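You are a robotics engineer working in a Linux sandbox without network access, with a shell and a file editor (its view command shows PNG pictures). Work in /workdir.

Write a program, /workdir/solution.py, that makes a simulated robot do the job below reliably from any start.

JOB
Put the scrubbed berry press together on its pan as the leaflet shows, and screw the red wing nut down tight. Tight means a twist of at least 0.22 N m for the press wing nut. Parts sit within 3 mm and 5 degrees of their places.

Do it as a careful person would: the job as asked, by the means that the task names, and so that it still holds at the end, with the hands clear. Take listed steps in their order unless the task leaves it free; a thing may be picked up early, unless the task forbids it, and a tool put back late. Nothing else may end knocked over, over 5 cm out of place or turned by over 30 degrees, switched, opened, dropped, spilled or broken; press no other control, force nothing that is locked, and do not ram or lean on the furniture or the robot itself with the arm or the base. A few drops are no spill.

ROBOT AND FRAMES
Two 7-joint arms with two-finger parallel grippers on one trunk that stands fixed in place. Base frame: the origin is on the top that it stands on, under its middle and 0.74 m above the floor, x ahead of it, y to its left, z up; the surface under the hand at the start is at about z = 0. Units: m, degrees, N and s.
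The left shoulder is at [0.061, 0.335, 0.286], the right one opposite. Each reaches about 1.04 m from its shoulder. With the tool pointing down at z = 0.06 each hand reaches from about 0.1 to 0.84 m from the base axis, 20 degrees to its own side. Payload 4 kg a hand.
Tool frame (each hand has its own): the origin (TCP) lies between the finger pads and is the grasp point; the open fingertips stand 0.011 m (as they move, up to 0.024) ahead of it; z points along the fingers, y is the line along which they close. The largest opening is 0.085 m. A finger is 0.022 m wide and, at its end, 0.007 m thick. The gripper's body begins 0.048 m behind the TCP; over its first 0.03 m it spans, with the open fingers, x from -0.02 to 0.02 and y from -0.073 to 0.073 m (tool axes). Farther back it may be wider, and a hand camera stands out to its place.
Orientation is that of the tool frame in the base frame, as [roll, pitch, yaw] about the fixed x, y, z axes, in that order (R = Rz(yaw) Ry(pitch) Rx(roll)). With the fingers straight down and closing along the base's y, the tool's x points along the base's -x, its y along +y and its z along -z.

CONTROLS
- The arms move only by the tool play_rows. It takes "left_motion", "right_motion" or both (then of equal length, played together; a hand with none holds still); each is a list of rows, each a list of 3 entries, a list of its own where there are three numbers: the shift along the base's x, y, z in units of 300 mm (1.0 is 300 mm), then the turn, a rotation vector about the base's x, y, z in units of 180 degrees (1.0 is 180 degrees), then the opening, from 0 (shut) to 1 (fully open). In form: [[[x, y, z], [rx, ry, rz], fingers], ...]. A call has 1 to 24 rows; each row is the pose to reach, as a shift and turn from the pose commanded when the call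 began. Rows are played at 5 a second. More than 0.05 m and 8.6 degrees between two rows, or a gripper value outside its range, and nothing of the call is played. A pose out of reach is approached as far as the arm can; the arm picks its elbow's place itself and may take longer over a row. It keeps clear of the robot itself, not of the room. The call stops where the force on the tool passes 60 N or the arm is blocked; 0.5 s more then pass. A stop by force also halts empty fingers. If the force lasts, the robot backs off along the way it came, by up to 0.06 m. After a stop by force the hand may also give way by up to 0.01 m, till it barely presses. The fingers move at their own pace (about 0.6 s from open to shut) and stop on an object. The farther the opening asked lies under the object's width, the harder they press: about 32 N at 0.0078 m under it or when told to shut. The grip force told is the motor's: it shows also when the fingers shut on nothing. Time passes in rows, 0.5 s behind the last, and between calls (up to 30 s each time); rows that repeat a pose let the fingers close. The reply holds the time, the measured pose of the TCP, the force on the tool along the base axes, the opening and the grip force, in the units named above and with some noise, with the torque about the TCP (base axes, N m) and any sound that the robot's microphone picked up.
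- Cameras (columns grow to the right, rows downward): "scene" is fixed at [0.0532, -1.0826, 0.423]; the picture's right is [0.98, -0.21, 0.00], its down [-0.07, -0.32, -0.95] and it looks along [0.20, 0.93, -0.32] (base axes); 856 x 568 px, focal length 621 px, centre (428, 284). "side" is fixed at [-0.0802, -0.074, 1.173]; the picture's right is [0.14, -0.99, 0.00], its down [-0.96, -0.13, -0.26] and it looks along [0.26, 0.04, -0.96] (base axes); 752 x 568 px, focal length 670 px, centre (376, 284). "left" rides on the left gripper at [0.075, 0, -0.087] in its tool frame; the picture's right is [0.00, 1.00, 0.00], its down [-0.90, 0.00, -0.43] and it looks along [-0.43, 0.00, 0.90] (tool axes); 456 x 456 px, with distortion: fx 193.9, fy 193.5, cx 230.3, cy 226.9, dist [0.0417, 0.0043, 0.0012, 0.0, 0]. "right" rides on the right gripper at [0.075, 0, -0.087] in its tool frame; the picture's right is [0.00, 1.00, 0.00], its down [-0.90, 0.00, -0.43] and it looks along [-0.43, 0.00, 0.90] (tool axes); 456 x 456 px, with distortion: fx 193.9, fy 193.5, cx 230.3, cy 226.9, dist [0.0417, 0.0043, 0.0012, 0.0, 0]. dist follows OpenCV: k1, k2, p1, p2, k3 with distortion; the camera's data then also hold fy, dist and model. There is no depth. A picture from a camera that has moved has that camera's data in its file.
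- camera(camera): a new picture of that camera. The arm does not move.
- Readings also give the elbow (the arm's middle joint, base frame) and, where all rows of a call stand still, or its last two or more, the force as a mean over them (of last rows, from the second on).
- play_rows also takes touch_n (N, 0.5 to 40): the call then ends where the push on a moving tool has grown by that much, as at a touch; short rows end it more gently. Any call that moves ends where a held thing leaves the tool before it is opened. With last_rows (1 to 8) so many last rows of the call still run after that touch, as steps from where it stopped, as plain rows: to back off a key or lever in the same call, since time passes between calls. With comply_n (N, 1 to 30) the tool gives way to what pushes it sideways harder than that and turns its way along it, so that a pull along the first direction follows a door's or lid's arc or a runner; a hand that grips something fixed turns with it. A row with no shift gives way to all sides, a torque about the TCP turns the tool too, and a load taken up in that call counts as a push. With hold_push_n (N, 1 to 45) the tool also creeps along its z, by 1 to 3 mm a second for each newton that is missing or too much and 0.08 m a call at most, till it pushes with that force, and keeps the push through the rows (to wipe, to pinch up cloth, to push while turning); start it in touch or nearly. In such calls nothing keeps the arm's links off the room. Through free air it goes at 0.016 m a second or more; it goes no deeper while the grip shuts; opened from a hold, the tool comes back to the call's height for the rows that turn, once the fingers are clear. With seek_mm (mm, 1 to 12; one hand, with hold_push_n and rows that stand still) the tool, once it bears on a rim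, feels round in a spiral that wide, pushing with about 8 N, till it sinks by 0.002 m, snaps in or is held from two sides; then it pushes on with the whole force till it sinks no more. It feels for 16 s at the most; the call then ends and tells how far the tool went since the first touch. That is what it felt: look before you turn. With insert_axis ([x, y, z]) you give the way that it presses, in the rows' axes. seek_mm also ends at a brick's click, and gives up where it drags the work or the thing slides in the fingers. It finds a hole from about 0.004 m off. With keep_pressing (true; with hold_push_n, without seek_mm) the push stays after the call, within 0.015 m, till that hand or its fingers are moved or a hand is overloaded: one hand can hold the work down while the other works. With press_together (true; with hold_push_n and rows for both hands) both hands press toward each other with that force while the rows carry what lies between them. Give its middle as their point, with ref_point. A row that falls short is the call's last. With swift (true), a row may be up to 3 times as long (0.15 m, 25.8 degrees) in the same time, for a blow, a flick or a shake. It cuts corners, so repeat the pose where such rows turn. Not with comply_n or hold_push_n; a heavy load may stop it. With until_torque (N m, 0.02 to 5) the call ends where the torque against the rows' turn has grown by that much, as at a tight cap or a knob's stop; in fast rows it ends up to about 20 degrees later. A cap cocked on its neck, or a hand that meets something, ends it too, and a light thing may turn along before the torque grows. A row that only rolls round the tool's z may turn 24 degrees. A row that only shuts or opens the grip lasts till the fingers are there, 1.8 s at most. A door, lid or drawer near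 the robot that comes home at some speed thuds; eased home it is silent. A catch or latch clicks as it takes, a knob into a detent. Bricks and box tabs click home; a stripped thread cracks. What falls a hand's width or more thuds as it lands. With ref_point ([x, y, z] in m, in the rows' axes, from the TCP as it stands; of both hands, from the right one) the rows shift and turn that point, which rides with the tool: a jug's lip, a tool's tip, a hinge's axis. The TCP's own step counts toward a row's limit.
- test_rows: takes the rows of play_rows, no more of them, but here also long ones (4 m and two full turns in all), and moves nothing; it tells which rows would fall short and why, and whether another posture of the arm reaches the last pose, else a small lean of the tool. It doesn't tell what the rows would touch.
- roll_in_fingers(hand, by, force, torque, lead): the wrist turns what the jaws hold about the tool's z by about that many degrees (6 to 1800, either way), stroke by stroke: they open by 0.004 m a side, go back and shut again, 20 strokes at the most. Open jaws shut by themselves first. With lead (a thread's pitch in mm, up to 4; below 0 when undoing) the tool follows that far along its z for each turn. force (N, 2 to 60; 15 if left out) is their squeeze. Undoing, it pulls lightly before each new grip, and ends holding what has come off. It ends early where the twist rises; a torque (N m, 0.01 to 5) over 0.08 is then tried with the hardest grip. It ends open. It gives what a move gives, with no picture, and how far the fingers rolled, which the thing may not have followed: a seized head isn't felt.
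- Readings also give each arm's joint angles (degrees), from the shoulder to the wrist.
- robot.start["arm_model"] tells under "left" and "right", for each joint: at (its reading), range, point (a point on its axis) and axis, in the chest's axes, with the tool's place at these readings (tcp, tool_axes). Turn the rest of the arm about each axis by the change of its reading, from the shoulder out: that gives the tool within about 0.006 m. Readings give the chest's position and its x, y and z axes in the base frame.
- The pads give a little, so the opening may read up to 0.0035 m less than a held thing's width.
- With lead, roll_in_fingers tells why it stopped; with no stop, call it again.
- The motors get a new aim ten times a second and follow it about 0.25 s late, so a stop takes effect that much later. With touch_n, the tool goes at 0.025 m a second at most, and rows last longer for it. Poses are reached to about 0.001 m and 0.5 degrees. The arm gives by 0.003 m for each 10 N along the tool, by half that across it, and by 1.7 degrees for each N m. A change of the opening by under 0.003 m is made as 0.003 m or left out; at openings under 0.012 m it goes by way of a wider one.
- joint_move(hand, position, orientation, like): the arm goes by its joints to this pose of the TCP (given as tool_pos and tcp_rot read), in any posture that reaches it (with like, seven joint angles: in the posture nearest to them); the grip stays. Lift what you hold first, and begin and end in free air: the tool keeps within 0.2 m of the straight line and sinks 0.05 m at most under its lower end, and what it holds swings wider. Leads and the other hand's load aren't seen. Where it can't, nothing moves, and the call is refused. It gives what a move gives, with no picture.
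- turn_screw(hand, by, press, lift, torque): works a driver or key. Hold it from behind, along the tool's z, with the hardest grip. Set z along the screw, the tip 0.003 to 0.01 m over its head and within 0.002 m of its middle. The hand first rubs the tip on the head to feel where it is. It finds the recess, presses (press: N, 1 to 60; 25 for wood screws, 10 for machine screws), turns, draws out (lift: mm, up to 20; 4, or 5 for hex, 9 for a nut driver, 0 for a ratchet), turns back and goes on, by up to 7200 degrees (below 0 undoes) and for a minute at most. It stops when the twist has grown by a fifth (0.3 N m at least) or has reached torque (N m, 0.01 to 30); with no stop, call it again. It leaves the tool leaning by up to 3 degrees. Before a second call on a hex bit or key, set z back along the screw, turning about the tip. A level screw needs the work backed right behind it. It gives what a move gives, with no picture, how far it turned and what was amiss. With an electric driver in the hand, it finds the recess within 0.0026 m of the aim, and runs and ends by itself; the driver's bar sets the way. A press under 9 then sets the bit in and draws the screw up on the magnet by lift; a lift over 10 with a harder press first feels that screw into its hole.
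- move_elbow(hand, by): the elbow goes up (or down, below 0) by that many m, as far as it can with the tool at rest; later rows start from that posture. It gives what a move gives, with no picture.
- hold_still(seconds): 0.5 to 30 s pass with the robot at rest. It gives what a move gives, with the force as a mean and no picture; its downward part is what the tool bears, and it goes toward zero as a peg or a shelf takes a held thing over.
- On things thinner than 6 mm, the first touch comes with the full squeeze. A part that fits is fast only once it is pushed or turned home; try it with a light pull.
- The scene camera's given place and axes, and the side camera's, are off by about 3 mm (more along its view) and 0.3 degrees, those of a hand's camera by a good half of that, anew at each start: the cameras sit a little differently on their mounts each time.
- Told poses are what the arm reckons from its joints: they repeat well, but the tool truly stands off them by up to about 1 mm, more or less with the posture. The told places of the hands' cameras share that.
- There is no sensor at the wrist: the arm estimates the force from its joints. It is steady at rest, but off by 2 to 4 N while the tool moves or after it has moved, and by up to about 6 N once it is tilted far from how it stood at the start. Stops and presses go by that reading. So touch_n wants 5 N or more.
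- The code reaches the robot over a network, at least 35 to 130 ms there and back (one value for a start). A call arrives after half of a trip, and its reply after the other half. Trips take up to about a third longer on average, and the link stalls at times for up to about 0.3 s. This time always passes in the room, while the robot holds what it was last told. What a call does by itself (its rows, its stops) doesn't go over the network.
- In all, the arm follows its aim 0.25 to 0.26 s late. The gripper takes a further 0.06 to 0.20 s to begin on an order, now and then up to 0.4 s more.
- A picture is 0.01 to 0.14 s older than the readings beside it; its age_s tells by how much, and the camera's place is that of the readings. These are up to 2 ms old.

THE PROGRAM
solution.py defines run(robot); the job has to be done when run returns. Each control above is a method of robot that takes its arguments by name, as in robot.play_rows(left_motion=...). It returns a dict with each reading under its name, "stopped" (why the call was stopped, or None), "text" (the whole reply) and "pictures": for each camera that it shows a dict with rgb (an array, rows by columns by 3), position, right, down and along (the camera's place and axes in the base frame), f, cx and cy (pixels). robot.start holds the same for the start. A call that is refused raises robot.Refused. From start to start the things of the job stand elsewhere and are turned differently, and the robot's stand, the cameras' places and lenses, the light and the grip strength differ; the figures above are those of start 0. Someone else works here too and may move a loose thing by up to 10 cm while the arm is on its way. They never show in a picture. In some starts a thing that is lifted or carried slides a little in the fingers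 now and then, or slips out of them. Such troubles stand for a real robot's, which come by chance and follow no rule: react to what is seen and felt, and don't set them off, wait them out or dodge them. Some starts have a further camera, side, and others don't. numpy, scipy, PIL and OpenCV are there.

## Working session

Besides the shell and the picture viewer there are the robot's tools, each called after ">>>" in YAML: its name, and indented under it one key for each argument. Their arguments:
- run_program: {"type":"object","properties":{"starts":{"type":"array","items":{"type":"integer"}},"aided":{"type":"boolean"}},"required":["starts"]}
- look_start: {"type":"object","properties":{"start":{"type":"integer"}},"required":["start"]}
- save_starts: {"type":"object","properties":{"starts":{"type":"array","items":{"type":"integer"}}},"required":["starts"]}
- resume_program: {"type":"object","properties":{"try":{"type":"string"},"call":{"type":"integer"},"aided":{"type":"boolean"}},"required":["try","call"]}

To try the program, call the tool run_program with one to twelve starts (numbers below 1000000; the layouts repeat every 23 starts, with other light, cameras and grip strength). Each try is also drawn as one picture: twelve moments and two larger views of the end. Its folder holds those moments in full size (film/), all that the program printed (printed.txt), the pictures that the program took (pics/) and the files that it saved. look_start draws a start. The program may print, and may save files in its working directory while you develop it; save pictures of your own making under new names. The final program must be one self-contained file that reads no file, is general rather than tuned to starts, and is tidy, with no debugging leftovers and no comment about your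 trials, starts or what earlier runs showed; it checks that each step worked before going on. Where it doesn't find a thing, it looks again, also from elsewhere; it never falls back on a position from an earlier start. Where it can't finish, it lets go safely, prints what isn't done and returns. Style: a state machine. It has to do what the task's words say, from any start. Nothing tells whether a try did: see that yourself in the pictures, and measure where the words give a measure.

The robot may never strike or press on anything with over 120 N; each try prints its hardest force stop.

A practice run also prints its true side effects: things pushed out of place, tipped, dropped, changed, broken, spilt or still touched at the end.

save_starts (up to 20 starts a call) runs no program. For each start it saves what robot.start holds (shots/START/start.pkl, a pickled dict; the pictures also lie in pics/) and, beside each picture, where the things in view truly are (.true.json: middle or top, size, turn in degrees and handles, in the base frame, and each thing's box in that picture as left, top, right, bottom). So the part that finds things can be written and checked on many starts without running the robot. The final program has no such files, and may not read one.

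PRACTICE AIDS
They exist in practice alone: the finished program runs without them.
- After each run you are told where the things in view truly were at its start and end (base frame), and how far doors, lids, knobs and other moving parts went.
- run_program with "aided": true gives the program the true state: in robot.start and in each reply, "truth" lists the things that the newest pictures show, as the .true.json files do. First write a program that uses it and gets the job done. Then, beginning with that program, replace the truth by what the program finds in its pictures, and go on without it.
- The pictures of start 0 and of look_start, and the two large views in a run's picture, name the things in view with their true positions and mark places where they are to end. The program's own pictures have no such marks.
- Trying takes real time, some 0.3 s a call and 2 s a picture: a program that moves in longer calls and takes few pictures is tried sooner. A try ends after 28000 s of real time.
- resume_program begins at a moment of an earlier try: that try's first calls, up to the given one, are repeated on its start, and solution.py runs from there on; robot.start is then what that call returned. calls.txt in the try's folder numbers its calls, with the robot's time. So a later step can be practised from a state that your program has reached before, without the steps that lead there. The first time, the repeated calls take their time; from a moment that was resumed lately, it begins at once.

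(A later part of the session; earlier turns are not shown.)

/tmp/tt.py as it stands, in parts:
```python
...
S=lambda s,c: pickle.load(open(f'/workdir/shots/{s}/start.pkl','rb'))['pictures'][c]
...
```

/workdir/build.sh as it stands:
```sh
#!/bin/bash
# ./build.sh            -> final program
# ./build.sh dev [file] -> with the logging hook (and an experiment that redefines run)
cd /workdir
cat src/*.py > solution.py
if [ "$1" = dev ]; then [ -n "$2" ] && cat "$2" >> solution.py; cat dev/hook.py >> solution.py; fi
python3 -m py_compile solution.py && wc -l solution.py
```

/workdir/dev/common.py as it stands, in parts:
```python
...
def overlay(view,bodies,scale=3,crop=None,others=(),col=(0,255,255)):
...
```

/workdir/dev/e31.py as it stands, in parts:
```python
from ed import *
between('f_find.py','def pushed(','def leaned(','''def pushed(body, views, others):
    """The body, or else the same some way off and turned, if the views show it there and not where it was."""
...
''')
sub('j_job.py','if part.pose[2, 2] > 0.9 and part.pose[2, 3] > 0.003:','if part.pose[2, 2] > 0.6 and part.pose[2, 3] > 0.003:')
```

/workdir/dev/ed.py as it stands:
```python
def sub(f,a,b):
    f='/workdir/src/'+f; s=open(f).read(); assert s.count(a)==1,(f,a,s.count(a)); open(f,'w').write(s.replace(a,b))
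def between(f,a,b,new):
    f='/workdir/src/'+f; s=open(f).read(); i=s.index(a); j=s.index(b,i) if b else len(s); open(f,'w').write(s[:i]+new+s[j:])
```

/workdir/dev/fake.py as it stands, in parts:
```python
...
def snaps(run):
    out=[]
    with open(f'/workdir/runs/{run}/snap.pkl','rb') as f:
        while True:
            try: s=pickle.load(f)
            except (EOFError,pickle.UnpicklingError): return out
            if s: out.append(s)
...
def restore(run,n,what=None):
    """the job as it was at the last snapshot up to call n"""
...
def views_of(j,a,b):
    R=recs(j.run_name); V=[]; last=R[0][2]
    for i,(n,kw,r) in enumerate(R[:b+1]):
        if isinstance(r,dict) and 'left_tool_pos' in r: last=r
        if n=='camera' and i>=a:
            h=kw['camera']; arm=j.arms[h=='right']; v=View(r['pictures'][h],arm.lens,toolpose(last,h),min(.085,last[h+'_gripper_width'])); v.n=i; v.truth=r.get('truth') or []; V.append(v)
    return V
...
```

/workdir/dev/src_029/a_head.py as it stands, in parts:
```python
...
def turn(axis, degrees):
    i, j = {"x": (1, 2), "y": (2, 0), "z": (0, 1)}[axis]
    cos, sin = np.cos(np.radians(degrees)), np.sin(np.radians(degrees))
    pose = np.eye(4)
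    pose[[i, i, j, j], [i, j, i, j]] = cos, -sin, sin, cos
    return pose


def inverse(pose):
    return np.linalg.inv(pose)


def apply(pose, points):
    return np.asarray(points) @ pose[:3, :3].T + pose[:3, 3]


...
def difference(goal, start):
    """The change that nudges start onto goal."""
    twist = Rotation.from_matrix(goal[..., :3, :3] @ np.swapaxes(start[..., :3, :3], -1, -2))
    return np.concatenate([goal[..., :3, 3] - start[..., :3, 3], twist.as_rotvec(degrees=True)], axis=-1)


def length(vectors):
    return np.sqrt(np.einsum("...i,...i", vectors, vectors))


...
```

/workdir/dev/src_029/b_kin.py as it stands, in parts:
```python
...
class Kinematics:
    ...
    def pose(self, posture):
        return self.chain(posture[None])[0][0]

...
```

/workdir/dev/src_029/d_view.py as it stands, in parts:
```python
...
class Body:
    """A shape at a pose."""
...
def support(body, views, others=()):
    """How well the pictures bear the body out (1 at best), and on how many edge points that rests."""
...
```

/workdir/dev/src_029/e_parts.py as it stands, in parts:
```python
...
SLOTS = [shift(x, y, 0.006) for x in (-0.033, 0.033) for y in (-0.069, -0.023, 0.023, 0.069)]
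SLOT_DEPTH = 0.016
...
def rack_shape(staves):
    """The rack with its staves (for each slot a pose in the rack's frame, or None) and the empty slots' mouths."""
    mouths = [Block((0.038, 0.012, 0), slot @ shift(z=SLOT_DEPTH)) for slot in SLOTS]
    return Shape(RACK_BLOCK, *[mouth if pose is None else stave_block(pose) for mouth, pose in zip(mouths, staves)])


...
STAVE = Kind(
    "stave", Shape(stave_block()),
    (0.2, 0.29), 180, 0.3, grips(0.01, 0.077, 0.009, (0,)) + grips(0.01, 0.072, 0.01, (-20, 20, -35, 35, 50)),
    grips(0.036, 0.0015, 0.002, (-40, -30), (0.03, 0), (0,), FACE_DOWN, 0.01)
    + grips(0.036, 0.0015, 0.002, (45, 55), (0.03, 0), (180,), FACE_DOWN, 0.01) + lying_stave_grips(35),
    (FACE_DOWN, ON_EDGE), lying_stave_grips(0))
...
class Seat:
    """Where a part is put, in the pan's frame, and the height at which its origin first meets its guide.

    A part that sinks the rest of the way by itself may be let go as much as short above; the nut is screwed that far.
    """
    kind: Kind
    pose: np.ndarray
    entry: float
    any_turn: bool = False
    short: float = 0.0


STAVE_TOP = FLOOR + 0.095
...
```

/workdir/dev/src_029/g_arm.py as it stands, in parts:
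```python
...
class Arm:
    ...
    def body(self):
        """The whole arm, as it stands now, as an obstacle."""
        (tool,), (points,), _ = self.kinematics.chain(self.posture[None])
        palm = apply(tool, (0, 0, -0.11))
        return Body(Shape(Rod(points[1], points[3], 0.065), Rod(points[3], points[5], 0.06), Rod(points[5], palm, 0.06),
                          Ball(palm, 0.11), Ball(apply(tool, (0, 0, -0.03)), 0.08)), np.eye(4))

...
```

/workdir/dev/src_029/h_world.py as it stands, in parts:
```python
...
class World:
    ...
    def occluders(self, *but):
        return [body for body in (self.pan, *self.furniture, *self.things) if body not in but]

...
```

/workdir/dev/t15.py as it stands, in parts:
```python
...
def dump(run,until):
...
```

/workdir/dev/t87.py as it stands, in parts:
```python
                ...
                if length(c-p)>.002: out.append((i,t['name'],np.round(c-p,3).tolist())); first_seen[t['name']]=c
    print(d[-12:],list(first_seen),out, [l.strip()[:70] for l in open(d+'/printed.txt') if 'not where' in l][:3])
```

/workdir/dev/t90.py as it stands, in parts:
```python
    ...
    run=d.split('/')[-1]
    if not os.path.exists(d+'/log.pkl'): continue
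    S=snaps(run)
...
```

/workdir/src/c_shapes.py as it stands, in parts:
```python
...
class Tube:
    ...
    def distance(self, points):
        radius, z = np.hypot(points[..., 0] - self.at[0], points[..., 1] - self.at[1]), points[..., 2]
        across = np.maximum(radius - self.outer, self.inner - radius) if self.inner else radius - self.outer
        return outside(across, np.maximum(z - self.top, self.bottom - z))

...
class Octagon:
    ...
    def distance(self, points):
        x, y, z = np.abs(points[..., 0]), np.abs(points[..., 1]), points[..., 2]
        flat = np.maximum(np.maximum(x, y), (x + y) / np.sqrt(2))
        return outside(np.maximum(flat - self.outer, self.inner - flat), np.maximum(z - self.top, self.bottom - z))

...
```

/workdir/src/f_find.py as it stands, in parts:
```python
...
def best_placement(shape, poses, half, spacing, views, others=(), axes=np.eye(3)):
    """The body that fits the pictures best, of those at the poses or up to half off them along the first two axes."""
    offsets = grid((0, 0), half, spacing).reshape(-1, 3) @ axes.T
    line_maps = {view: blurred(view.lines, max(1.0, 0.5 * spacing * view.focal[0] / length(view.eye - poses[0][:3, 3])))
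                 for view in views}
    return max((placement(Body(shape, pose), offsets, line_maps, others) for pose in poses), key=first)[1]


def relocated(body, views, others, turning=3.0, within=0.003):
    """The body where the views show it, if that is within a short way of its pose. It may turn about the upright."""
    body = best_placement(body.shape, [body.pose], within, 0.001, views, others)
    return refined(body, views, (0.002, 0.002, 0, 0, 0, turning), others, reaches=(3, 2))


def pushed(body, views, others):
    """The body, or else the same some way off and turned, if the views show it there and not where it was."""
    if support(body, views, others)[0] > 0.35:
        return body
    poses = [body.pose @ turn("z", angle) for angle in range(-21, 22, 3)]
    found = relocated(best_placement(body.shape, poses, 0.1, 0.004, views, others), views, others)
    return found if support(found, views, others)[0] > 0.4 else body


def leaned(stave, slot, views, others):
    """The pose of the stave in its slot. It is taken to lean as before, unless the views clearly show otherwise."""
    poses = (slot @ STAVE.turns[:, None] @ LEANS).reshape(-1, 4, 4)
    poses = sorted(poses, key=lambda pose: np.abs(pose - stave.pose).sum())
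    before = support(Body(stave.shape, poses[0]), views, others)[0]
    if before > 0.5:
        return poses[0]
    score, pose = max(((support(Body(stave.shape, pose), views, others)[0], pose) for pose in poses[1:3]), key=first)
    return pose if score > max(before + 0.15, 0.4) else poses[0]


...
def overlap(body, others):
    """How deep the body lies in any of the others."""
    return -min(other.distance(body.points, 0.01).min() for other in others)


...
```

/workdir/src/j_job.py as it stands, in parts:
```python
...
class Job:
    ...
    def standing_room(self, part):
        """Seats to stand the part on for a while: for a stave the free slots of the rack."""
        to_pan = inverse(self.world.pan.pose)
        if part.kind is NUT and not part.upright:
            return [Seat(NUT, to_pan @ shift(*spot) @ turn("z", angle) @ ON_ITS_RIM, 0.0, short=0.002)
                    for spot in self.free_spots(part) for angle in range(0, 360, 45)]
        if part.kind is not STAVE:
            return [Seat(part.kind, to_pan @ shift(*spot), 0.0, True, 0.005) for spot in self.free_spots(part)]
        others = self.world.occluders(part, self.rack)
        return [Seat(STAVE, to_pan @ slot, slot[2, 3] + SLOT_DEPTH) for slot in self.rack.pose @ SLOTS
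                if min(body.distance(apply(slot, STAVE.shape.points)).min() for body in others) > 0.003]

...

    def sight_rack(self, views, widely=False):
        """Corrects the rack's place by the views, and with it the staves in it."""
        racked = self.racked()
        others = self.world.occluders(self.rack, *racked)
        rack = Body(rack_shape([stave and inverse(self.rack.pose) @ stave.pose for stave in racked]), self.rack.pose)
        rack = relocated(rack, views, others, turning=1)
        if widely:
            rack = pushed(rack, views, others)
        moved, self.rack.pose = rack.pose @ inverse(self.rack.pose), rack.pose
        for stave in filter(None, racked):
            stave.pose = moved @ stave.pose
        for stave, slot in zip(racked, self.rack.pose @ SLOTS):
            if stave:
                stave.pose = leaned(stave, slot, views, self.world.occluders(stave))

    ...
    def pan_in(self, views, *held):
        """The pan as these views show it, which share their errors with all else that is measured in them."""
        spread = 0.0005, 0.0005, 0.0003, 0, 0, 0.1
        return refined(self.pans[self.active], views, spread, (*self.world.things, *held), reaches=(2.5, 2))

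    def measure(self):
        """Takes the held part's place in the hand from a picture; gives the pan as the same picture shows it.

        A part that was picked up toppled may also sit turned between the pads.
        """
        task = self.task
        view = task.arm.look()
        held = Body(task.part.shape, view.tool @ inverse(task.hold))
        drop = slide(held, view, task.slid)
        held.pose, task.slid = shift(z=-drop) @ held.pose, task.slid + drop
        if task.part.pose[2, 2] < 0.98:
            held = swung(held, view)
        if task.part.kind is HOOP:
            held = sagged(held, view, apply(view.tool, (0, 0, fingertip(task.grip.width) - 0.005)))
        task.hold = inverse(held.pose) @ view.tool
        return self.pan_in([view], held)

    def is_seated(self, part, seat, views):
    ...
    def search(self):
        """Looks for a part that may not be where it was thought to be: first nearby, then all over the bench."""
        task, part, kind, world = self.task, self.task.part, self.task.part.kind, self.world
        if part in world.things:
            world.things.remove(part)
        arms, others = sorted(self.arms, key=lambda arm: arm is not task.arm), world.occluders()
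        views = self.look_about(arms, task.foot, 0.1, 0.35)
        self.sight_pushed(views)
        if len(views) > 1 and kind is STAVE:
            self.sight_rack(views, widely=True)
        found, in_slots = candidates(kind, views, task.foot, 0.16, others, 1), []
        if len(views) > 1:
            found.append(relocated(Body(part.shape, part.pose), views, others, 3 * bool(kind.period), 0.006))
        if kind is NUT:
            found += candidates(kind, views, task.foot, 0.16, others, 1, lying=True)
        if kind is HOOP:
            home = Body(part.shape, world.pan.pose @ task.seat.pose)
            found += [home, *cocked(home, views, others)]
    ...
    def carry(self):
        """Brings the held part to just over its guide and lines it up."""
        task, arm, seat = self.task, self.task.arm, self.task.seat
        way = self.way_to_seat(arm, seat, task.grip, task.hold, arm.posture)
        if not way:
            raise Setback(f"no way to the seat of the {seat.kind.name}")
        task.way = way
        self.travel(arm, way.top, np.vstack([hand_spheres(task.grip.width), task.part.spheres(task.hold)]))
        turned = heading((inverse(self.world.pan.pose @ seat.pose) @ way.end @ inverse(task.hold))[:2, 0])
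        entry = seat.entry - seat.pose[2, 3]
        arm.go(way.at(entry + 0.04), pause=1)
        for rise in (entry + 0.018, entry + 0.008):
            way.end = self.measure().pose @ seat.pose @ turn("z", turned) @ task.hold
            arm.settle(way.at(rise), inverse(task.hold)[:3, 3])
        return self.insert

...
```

```bash
cd /workdir/dev && cat > e33.py <<'E'
from ed import *
between('f_find.py','def pushed(','def leaned(','''def pushed(body, views, others, within):
    """The body, or else the same up to within off and turned, if the views show it there and not where it was."""
    if support(body, views, others)[0] > 0.35:
        return body
    poses = [body.pose @ turn("z", angle) for angle in range(-21, 22, 3)]
    found = relocated(best_placement(body.shape, poses, within, 0.004, views, others), views, others)
    return found if support(found, views, others)[0] > 0.4 else body


''')
between('j_job.py','    def sight_rack(self','        moved, self.rack.pose','''    def sight_rack(self, views, within=0.0, held=()):
        """Corrects the rack's place by the views, and with it the staves in it. It may have been pushed by within."""
        racked = self.racked()
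        others = [*self.world.occluders(self.rack, *racked), *held]
        rack = Body(rack_shape([stave and inverse(self.rack.pose) @ stave.pose for stave in racked]), self.rack.pose)
        rack = relocated(rack, views, others, turning=1)
        if within:
            rack = pushed(rack, views, others, within)
''')
sub('j_job.py','self.sight_rack(views, widely=True)','self.sight_rack(views, 0.1)')
sub('j_job.py','''"""Takes the held part's place in the hand from a picture; gives the pan as the same picture shows it.''','''"""Takes the held part's place in the hand from a picture; gives its seat's pose as that picture shows it.''')
sub('j_job.py','''        return self.pan_in([view], held)
''','''        if task.seat.slot is None:
            return self.pan_in([view], held).pose @ task.seat.pose
        self.sight_rack([view], 0.02, [held])
        return self.rack.pose @ task.seat.slot
''')
sub('j_job.py','way.end = self.measure().pose @ seat.pose @ turn("z", turned) @ task.hold','way.end = self.measure() @ turn("z", turned) @ task.hold')
sub('j_job.py','''        others = self.world.occluders(part, self.rack)
        return [Seat(STAVE, to_pan @ slot, slot[2, 3] + SLOT_DEPTH) for slot in self.rack.pose @ SLOTS
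                if min(body.distance(apply(slot, STAVE.shape.points)).min() for body in others) > 0.003]''','''        others = self.world.occluders(part, self.rack)
        return [Seat(STAVE, to_pan @ self.rack.pose @ slot, slot[2, 3] + SLOT_DEPTH, slot=slot) for slot in SLOTS
                if overlap(Body(STAVE.shape, self.rack.pose @ slot), others) < -0.003]''')
sub('e_parts.py','''the nut is screwed that far.
    """''','''the nut is screwed that far.
    A seat in the rack also has a pose in the rack's frame, its slot.
    """''')
sub('e_parts.py','''    short: float = 0.0
''','''    short: float = 0.0
    slot: np.ndarray = None
''')
E
python3 e33.py; cat > t89.py <<'E'
"""rack as seen while a stave is carried to it"""
from fake import *
ims=[]
for d in sorted(glob.glob("/workdir/runs/02[89]*")):
    run=d.split('/')[-1]
    if not os.path.exists(d+'/log.pkl'): continue
    N=[int(l.split()[0][1:]) for l in open(d+'/printed.txt') if ' inhand ' in l]; S=snaps(run); P=[int(l.split()[0][1:]) for l in open(d+'/printed.txt') if ' PROBE ' in l]
    for a,b in zip(S,S[1:]+[dict(n=1e9)]):
        if a['what']!='carry' or a['parts'][a['task']['part']][0]!='stave': continue
        seat=a['task']['seat']
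        if seat[2,2]<.99 or seat[2,3]>.02: continue
        ns=[n for n in N if a['n']<n<=b['n']][:2]; j=restore(run,a['n'],'carry'); t=j.task; slot0=j.world.pan.pose@seat
        k=length((j.rack.pose@SLOTS)[:,:3,3]-slot0[:3,3]).argmin(); line=f'{run} {a["n"]} probes {sum(a["n"]<n<=b["n"] for n in P)}'
        for n in ns:
            v=views_of(j,n,n)[0]; held=Body(STAVE.shape,v.tool@inverse(t.hold)); j.sight_rack([v],.02,[held])
            racked=j.racked(); O=j.world.occluders(j.rack,*racked)+[held]; f=Body(rack_shape([s and inverse(j.rack.pose)@s.pose for s in racked]),j.rack.pose)
            dd=difference(j.rack.pose@SLOTS[k],slot0); line+=f' | {np.round(support(f,[v],O),2)} {np.round(dd[:3]@slot0[:3,:3]*1e3,1)[:2]} {dd[5]:.1f}'
        print(line,flush=True)
        if ns:
            im=overlay(v,[held,f],2,200,O); cv2.putText(im,f'{run}@{n}',(4,16),0,.55,(255,255,0),2); ims.append(im)
pickle.dump(ims,open('/tmp/ims.pkl','wb'))
E
python3 t89.py
```

```text
028_start37 493 probes 0 | [ 0.91 71.  ] [ 0.5 -0.3] -0.0 | [ 0.91 74.  ] [ 0.5 -0.5] -0.0
028_start37 575 probes 0 | [  0.93 277.  ] [-1.   0.1] -0.1 | [  0.91 308.  ] [-0.7  0.1] -0.2
028_start42 455 probes 0 | [  0.81 237.  ] [ 0.4 -0.1] -0.1 | [  0.81 266.  ] [ 0.6 -0.3] -0.1
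028_start42 566 probes 0 | [  0.93 254.  ] [-0.5  0.2] -0.1 | [  0.93 244.  ] [-0.2  0.1] -0.2
028_start46 589 probes 0 | [ 0.88 51.  ] [-0.1  0.6] 0.0 | [ 0.88 51.  ] [0.5 0.7] -0.3
028_start46 655 probes 0 | [ 0.92 79.  ] [ 0.6 -0.3] 0.3 | [  0.94 122.  ] [0.4 0.2] -0.1
028_start46 748 probes 0 | [  0.95 399.  ] [-0.   0.1] -0.1 | [  0.95 394.  ] [-0.4  0.3] -0.1
028_start46 914 probes 6 | [  0.93 182.  ] [ 0.9 -0.6] 0.4 | [  0.92 187.  ] [ 0.6 -0.4] 0.2
028_start49 393 probes 0 | [  0.83 553.  ] [-0.4 -0.5] -0.2 | [  0.83 515.  ] [-0.6 -0.6] -0.2
028_start49 556 probes 0 | [ 0.91 70.  ] [ 0.1 -0.4] 0.1 | [ 0.88 64.  ] [ 0.  -0.2] -0.2
028_start50 518 probes 0 | [ 0.91 69.  ] [1.2 0.3] -0.3 | [ 0.9 64. ] [ 1.3 -0.1] -0.3
028_start50 675 probes 0 | [ 0.91 70.  ] [ 1.  -0.6] -0.1 | [ 0.9 63. ] [ 1.2 -0.6] -0.0
028_start51 561 probes 0 | [  0.96 255.  ] [ 0.5 -1.1] -0.0 | [  0.95 245.  ] [ 0.4 -1.2] -0.1
028_start52 478 probes 0 | [ 0.91 78.  ] [-0.  0.] -0.4 | [ 0.92 77.  ] [-0.2 -0.2] -0.3
028_start53 550 probes 0 | [  0.95 244.  ] [-0. -0.] -0.0 | [  0.95 251.  ] [ 0.2 -0. ] -0.1
028_start53 735 probes 0 | [ 0.91 65.  ] [ 0.7 -0.2] 0.1 | [ 0.91 64.  ] [ 1.1 -0.6] -0.1
028_start53 893 probes 0 | [  0.96 454.  ] [-1.   0.2] -0.1 | [  0.96 437.  ] [-1.2  0.1] -0.1
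028_start53 940 probes 0 | [ 0.89 70.  ] [-0.7 -1.1] -0.4 | [ 0.89 56.  ] [-1.  -1.1] -0.7
028_start54 740 probes 0 | [ 0.92 81.  ] [-0.1 -0. ] 0.2 | [ 0.92 85.  ] [-0.1  0.3] 0.1
028_start55 542 probes 0 | [ 0.91 68.  ] [0.5 0. ] -0.1 | [ 0.9 62. ] [ 0.6 -0. ] 0.1
028_start55 594 probes 2 | [ 0.92 74.  ] [ 0.1 -0.2] -0.3 | [ 0.92 67.  ] [0.3 0. ] 0.0
028_start55 786 probes 0 | [  0.95 215.  ] [ 0.4 -0.5] 0.3 | [  0.87 218.  ] [ 0.3 -0.5] 0.2
028_start57 612 probes 0 | [ 0.92 82.  ] [ 1.8 -0.4] -0.1 | [ 0.92 80.  ] [ 2.2 -0.4] -0.3
029_start46 72 probes 0 | [  0.61 601.  ] [0.6 0.5] 0.2 | [  0.56 537.  ] [0.7 0.5] 0.2
029_start46 254 probes 0 | [  0.82 390.  ] [-0.1 -0.6] -0.1 | [  0.82 402.  ] [-0.6 -0.5] -0.3
029_start46 383 probes 0 | [ 0.91 71.  ] [ 0.3 -0.5] 0.0 | [ 0.91 70.  ] [-0.1 -0.5] -0.3
029_start46 487 probes 0 | [ 0.91 65.  ] [-0.5 -0.2] 0.1 | [ 0.9 53. ] [ 0.  -0.1] -0.2
029_start49 120 probes 0 | [  0.09 513.  ] [ 2.5 -3.9] 0.5 | [  0.08 556.  ] [ 2.2 -3.6] 0.3
029_start49 277 probes 0 | [  0.18 355.  ] [-2.3  3.1] -1.4 | [  0.16 387.  ] [-4.6  1.6] -0.7
029_start52 148 probes 0 | [  0.8 570. ] [-0.4 -0.2] 0.0 | [  0.8 541. ] [-0.5 -0.1] 0.1
029_start52 406 probes 0 | [  0.69 536.  ] [-0.6 -0.4] -0.0 | [  0.67 454.  ] [-0.6 -0.3] 0.1
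029_start53 298 probes 0 | [  0.94 138.  ] [0.1 0.3] 0.2 | [  0.94 144.  ] [ 0.2 -0. ] -0.0
029_start53 359 probes 0 | [ 0.91 65.  ] [ 0.4 -0.3] 0.3 | [ 0.91 62.  ] [ 0.4 -0.1] 0.4
029_start53 426 probes 3 | [  0.91 258.  ] [-1.  -0.8] -0.3 | [  0.89 259.  ] [-1.6 -1.1] -0.4
029_start55 224 probes 0 | [ 0.9 53. ] [-0.8  0.2] 0.2 | [ 0.89 43.  ] [-0.9  0.6] 0.1
029_start55 306 probes 1 | [  0.93 300.  ] [-1.8 -2.1] -0.0 | [  0.88 287.  ] [-1.6 -2.5] -0.1
029_start56 152 probes 0 | [  0.78 479.  ] [0.4 0.6] 0.1 | [  0.78 519.  ] [0.6 0.8] -0.0
029_start56 182 probes 0 | [  0.63 383.  ] [ 2.  -1.1] 0.2 | [  0.63 402.  ] [ 2.2 -1.3] 0.1
029_start56 423 probes 0 | [ 0.92 76.  ] [-0.7  1.1] -0.0 | [ 0.92 76.  ] [-0.7  1.6] 0.0
029_start58 333 probes 1 | [ 0.86 53.  ] [-0.8 -0.7] -0.0 | [ 0.88 42.  ] [-0.6 -1.1] 0.1
029_start58 424 probes 8 | [ 0.4 70. ] [ 2.3 -1.9] 0.3 | [ 0.51 49.  ] [-1.5 -2. ] 1.6
029_start58 480 probes 8 | [ 0.44 67.  ] [-2.8 -1.9] 1.6 | [ 0.87 39.  ] [-8.3 -2.3] 2.6
029_start58 568 probes 8 | [ 0.9 66. ] [-8.2 -2.1] 2.8 | [ 0.9 63. ] [-8.4 -2.2] 2.7
029_start58 629 probes 8 | [ 0.9 61. ] [-8.2 -1.9] 2.6 | [ 0.9 60. ] [-8.  -2.2] 2.5
029_start58 720 probes 8 | [  0.92 215.  ] [-7.6  1.3] 2.7 | [  0.92 208.  ] [-7.9  1. ] 2.7
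029_start58 784 probes 8 | [  0.92 215.  ] [-7.2  1.2] 2.6 | [  0.91 202.  ] [-7.6  0.9] 2.6
029_start58 839 probes 8 | [  0.93 214.  ] [-7.1 -2.1] 2.6 | [  0.93 204.  ] [-7.2 -2.3] 2.5
029_start58 902 probes 8 | [  0.91 213.  ] [-7.   1.1] 2.6 | [  0.9 202. ] [-7.1  1.3] 2.6
029_start58 967 probes 8 | [  0.93 212.  ] [-6.8 -1.8] 2.5 | [  0.92 215.  ] [-6.7 -2.2] 2.4
029_start58 1033 probes 8 | [  0.92 210.  ] [-6.7  1.6] 2.5 | [  0.9 199. ] [-6.4  1.5] 2.5
029_start59 210 probes 0 | [  0.8 330. ] [-0.3  0.4] -0.2 | [  0.8 327. ] [-0.7  0.4] -0.2
029_start59 404 probes 0 | [  0.95 294.  ] [0.  0.4] -0.0 | [  0.94 304.  ] [0.1 0.3] -0.1
029_start59 466 probes 0 | [  0.94 260.  ] [0.8 0.1] -0.1 | [  0.94 278.  ] [ 0.7 -0. ] 0.1
029_start60 341 probes 0 | [  0.94 247.  ] [-0.  -0.6] 0.2 | [  0.94 250.  ] [-0.2 -0.7] 0.2
029_start61 72 probes 0 | [  0.72 446.  ] [-0.1  0.1] -0.1 | [  0.73 390.  ] [-0.1  0.3] -0.0
029_start61 311 probes 0 | [  0.74 228.  ] [-0.   0.1] 0.1 | [  0.71 200.  ] [0.2 0. ] 0.3
029_start61 414 probes 0 | [  0.95 298.  ] [ 1.4 -0.1] 0.2 | [  0.95 299.  ] [1.3 0.1] 0.2
029_start61 480 probes 2 | [ 0.89 61.  ] [-0.2  0.4] -0.1 | [ 0.91 78.  ] [-0.2  0.2] -0.1
```

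```bash
cd /workdir/dev && cat > e34.py <<'E'
from ed import *
between('f_find.py','def pushed(','def leaned(','''def pushed(body, views, others, within):
    """The body, or else the same up to within off and turned, if the views show it there and not where it was."""
    before = support(body, views, others)[0]
    if before > 0.55:
        return body
    poses = [body.pose @ turn("z", angle) for angle in range(-21, 22, 3)]
    found = relocated(best_placement(body.shape, poses, within, 0.004, views, others), views, others)
    return found if support(found, views, others)[0] > max(before + 0.15, 0.4) else body


''')
E
python3 e34.py; sed -i 's#runs/02\[89\]\*#runs/029_start5[58]*#' t89.py; python3 t89.py | head -6; cat plan_all.py | head -30; (python3 plan_all.py 14 7 12 > /tmp/p0 2>&1 & python3 plan_all.py 19 3 0 > /tmp/p1 2>&1; wait); tail -n 8 /tmp/p0 /tmp/p1 | cut -c1-250
```

```text
029_start55 224 probes 0 | [ 0.9 53. ] [-0.8  0.2] 0.2 | [ 0.89 43.  ] [-0.9  0.6] 0.1
029_start55 306 probes 1 | [  0.93 300.  ] [-1.8 -2.1] -0.0 | [  0.88 287.  ] [-1.6 -2.5] -0.1
029_start58 333 probes 1 | [ 0.86 53.  ] [-0.8 -0.7] -0.0 | [ 0.88 42.  ] [-0.6 -1.1] 0.1
029_start58 424 probes 8 | [ 0.89 52.  ] [-8.5 -2.1] 2.7 | [ 0.88 45.  ] [-8.4 -2.3] 2.8
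029_start58 480 probes 8 | [ 0.87 55.  ] [-8.6 -2.1] 2.7 | [ 0.87 39.  ] [-8.3 -2.3] 2.8
029_start58 568 probes 8 | [ 0.9 66. ] [-8.2 -2.1] 2.8 | [ 0.9 63. ] [-8.4 -2.2] 2.7
"""dry planning over the layouts"""
from fake import *
import io,contextlib
def setup(s):
    st=pickle.load(open(f'/workdir/shots/{s}/start.pkl','rb')); f=Fake(st)
    j=Job(f); views=[a.first_view for a in j.arms]
    for v in views: learn_cast(v)
    j.world=w=World(j.arms,find_pan(views)); lf=find_leaflet(views,w.pan)
    w.furniture[-1:]=[lf] if lf else []
    tr=json.load(open(f'/workdir/shots/{s}/pics/000_left.true.json'))['things']
    j.parts=[Part(KIND[t['name']].shape,true_body(t).pose,KIND[t['name']]) for t in tr]
    S=[p for p in j.parts if p.kind is STAVE]; p=S[0].pose.copy(); p[:3,3]=np.mean([b.pose[:3,3] for b in S],0)*[1,1,0]; j.rack=Body(RACK,p)
    w.things+=j.parts+[j.rack]
    with contextlib.redirect_stdout(io.StringIO()): j.park(j.arms[1]); j.park(j.arms[0])
    return j
def step(j):
    w=j.world; seat=j.open_seats[0]; t0=time.time()
    with contextlib.redirect_stdout(io.StringIO()):
        try:
            j.choose(); t=j.task; part,arm=t.part,t.arm; j.travel(arm,t.way.top); hold=inverse(part.pose)@t.way.end
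            w.things.remove(part); back=j.way_to_seat(arm,t.seat,t.grip,hold,arm.posture); j.travel(arm,back.top,np.vstack([hand_spheres(t.grip.width),part.spheres(hold)])); w.things.append(part)
            k=part.kind; tilt=round(angle_between(part.pose[:3,2],UP))
            part.pose=back.end@inverse(hold)
            if t.seat is seat: part.seat=seat
            if k is NUT and part.leaning: part.pose=shift(*part.pose[:2,3])@turn('z',heading(part.pose[:2,0]))
            return f'{k.name[:3]}{"/%d"%tilt if tilt else ""}:{t.way.cost:.1f}{arm.hand[0]}{(k.grips+k.spare_grips+k.lying_grips).index(t.grip)}{"" if not t.way.course.any() else "f" if t.way.course is FLAT else "s"}{"" if t.seat is seat else "[ASIDE]" if part.upright else "[LAY]"}{"(%ds)"%(time.time()-t0) if time.time()-t0>8 else ""} '
        except Setback as e:
            part=next(p for p in j.parts if p.kind is seat.kind and not p.seat); part.seat=seat; part.pose=w.pan.pose@seat.pose
            return f'[{e}] '
def fill(j,n):
==> /tmp/p0 <==
14 str:0.8r0 dra:1.2r0 pre:0.8r0 spa:0.5r0 spa:0.6r0 spa:0.9l3 sta:0.7l1 sta:0.9l1 sta:0.7l3 sta:0.7l3 sta:0.8r0 sta:0.7r0 sta:0.9r1 sta:0.6r2 hoo:1.0l0 col:1.0l1s  45
7 str:0.8l0 dra:1.5r0 pre:0.9r0 spa:0.6r0 spa:0.6r0 spa:0.6r0 sta:0.6r0 sta:0.5r0 sta:0.6r0 sta:0.6r0 sta:0.6r0 sta:0.6r0 sta:0.7r0 sta:0.6r1 hoo:1.1l2 col:0.7l1  48
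12 str:0.7l0 dra:1.0l0 pre:0.9l0 spa:0.6l0 spa:0.7r0 spa:1.2r1s sta:0.6r0 sta:0.5r0 sta:0.6r0 sta:0.6r0 sta:0.7r0 sta:0.6r0 sta:0.7r0 sta:0.7r0 hoo:1.1l2 col:0.7r0  48

==> /tmp/p1 <==
19 str:0.7r0 dra:1.0r0 pre:1.0r0 spa:0.5r0 spa:0.5r0 spa:0.8r1 sta:0.6r2 sta:0.9r1 sta:0.6r1 sta:0.8l1 sta:0.9l1 sta:1.1l1 sta:1.2l1 sta:1.3l3 hoo:1.0l0 col:0.6l1  43
3 str:0.8r0 dra:1.2r3[ASIDE](8s) dra:0.9r0 pre:0.8r0 spa:0.6r0 spa:0.6r0 spa:0.8r1 sta:0.6r0 sta:0.6r1 sta:0.6r1 sta:0.6r0 sta:0.6r0 sta:0.7r0 sta:0.7r1 sta:0.6r1 hoo:1.0l2 col:0.6l0  56
0 str:0.7l0 dra:1.0l0 pre:1.0r0 spa:0.7r0 spa:0.7r0 spa:0.9r0 sta:0.7l0 sta:0.7l0 sta:0.6l1 sta:0.6l1 sta:0.7l1 sta:0.9l0 sta:0.7l1 sta:0.8l1 hoo:1.2r0 col:1.1l0  48Traceback (most recent call last):
  File "/workdir/dev/t89.py", line 18, in <module>
    print(line,flush=True)
    ~~~~~^^^^^^^^^^^^^^^^^
BrokenPipeError: [Errno 32] Broken pipe
Exception ignored on flushing sys.stdout:
BrokenPipeError: [Errno 32] Broken pipe
```

```bash
cd /workdir && ./build.sh dev
```

```text
2254 solution.py
```

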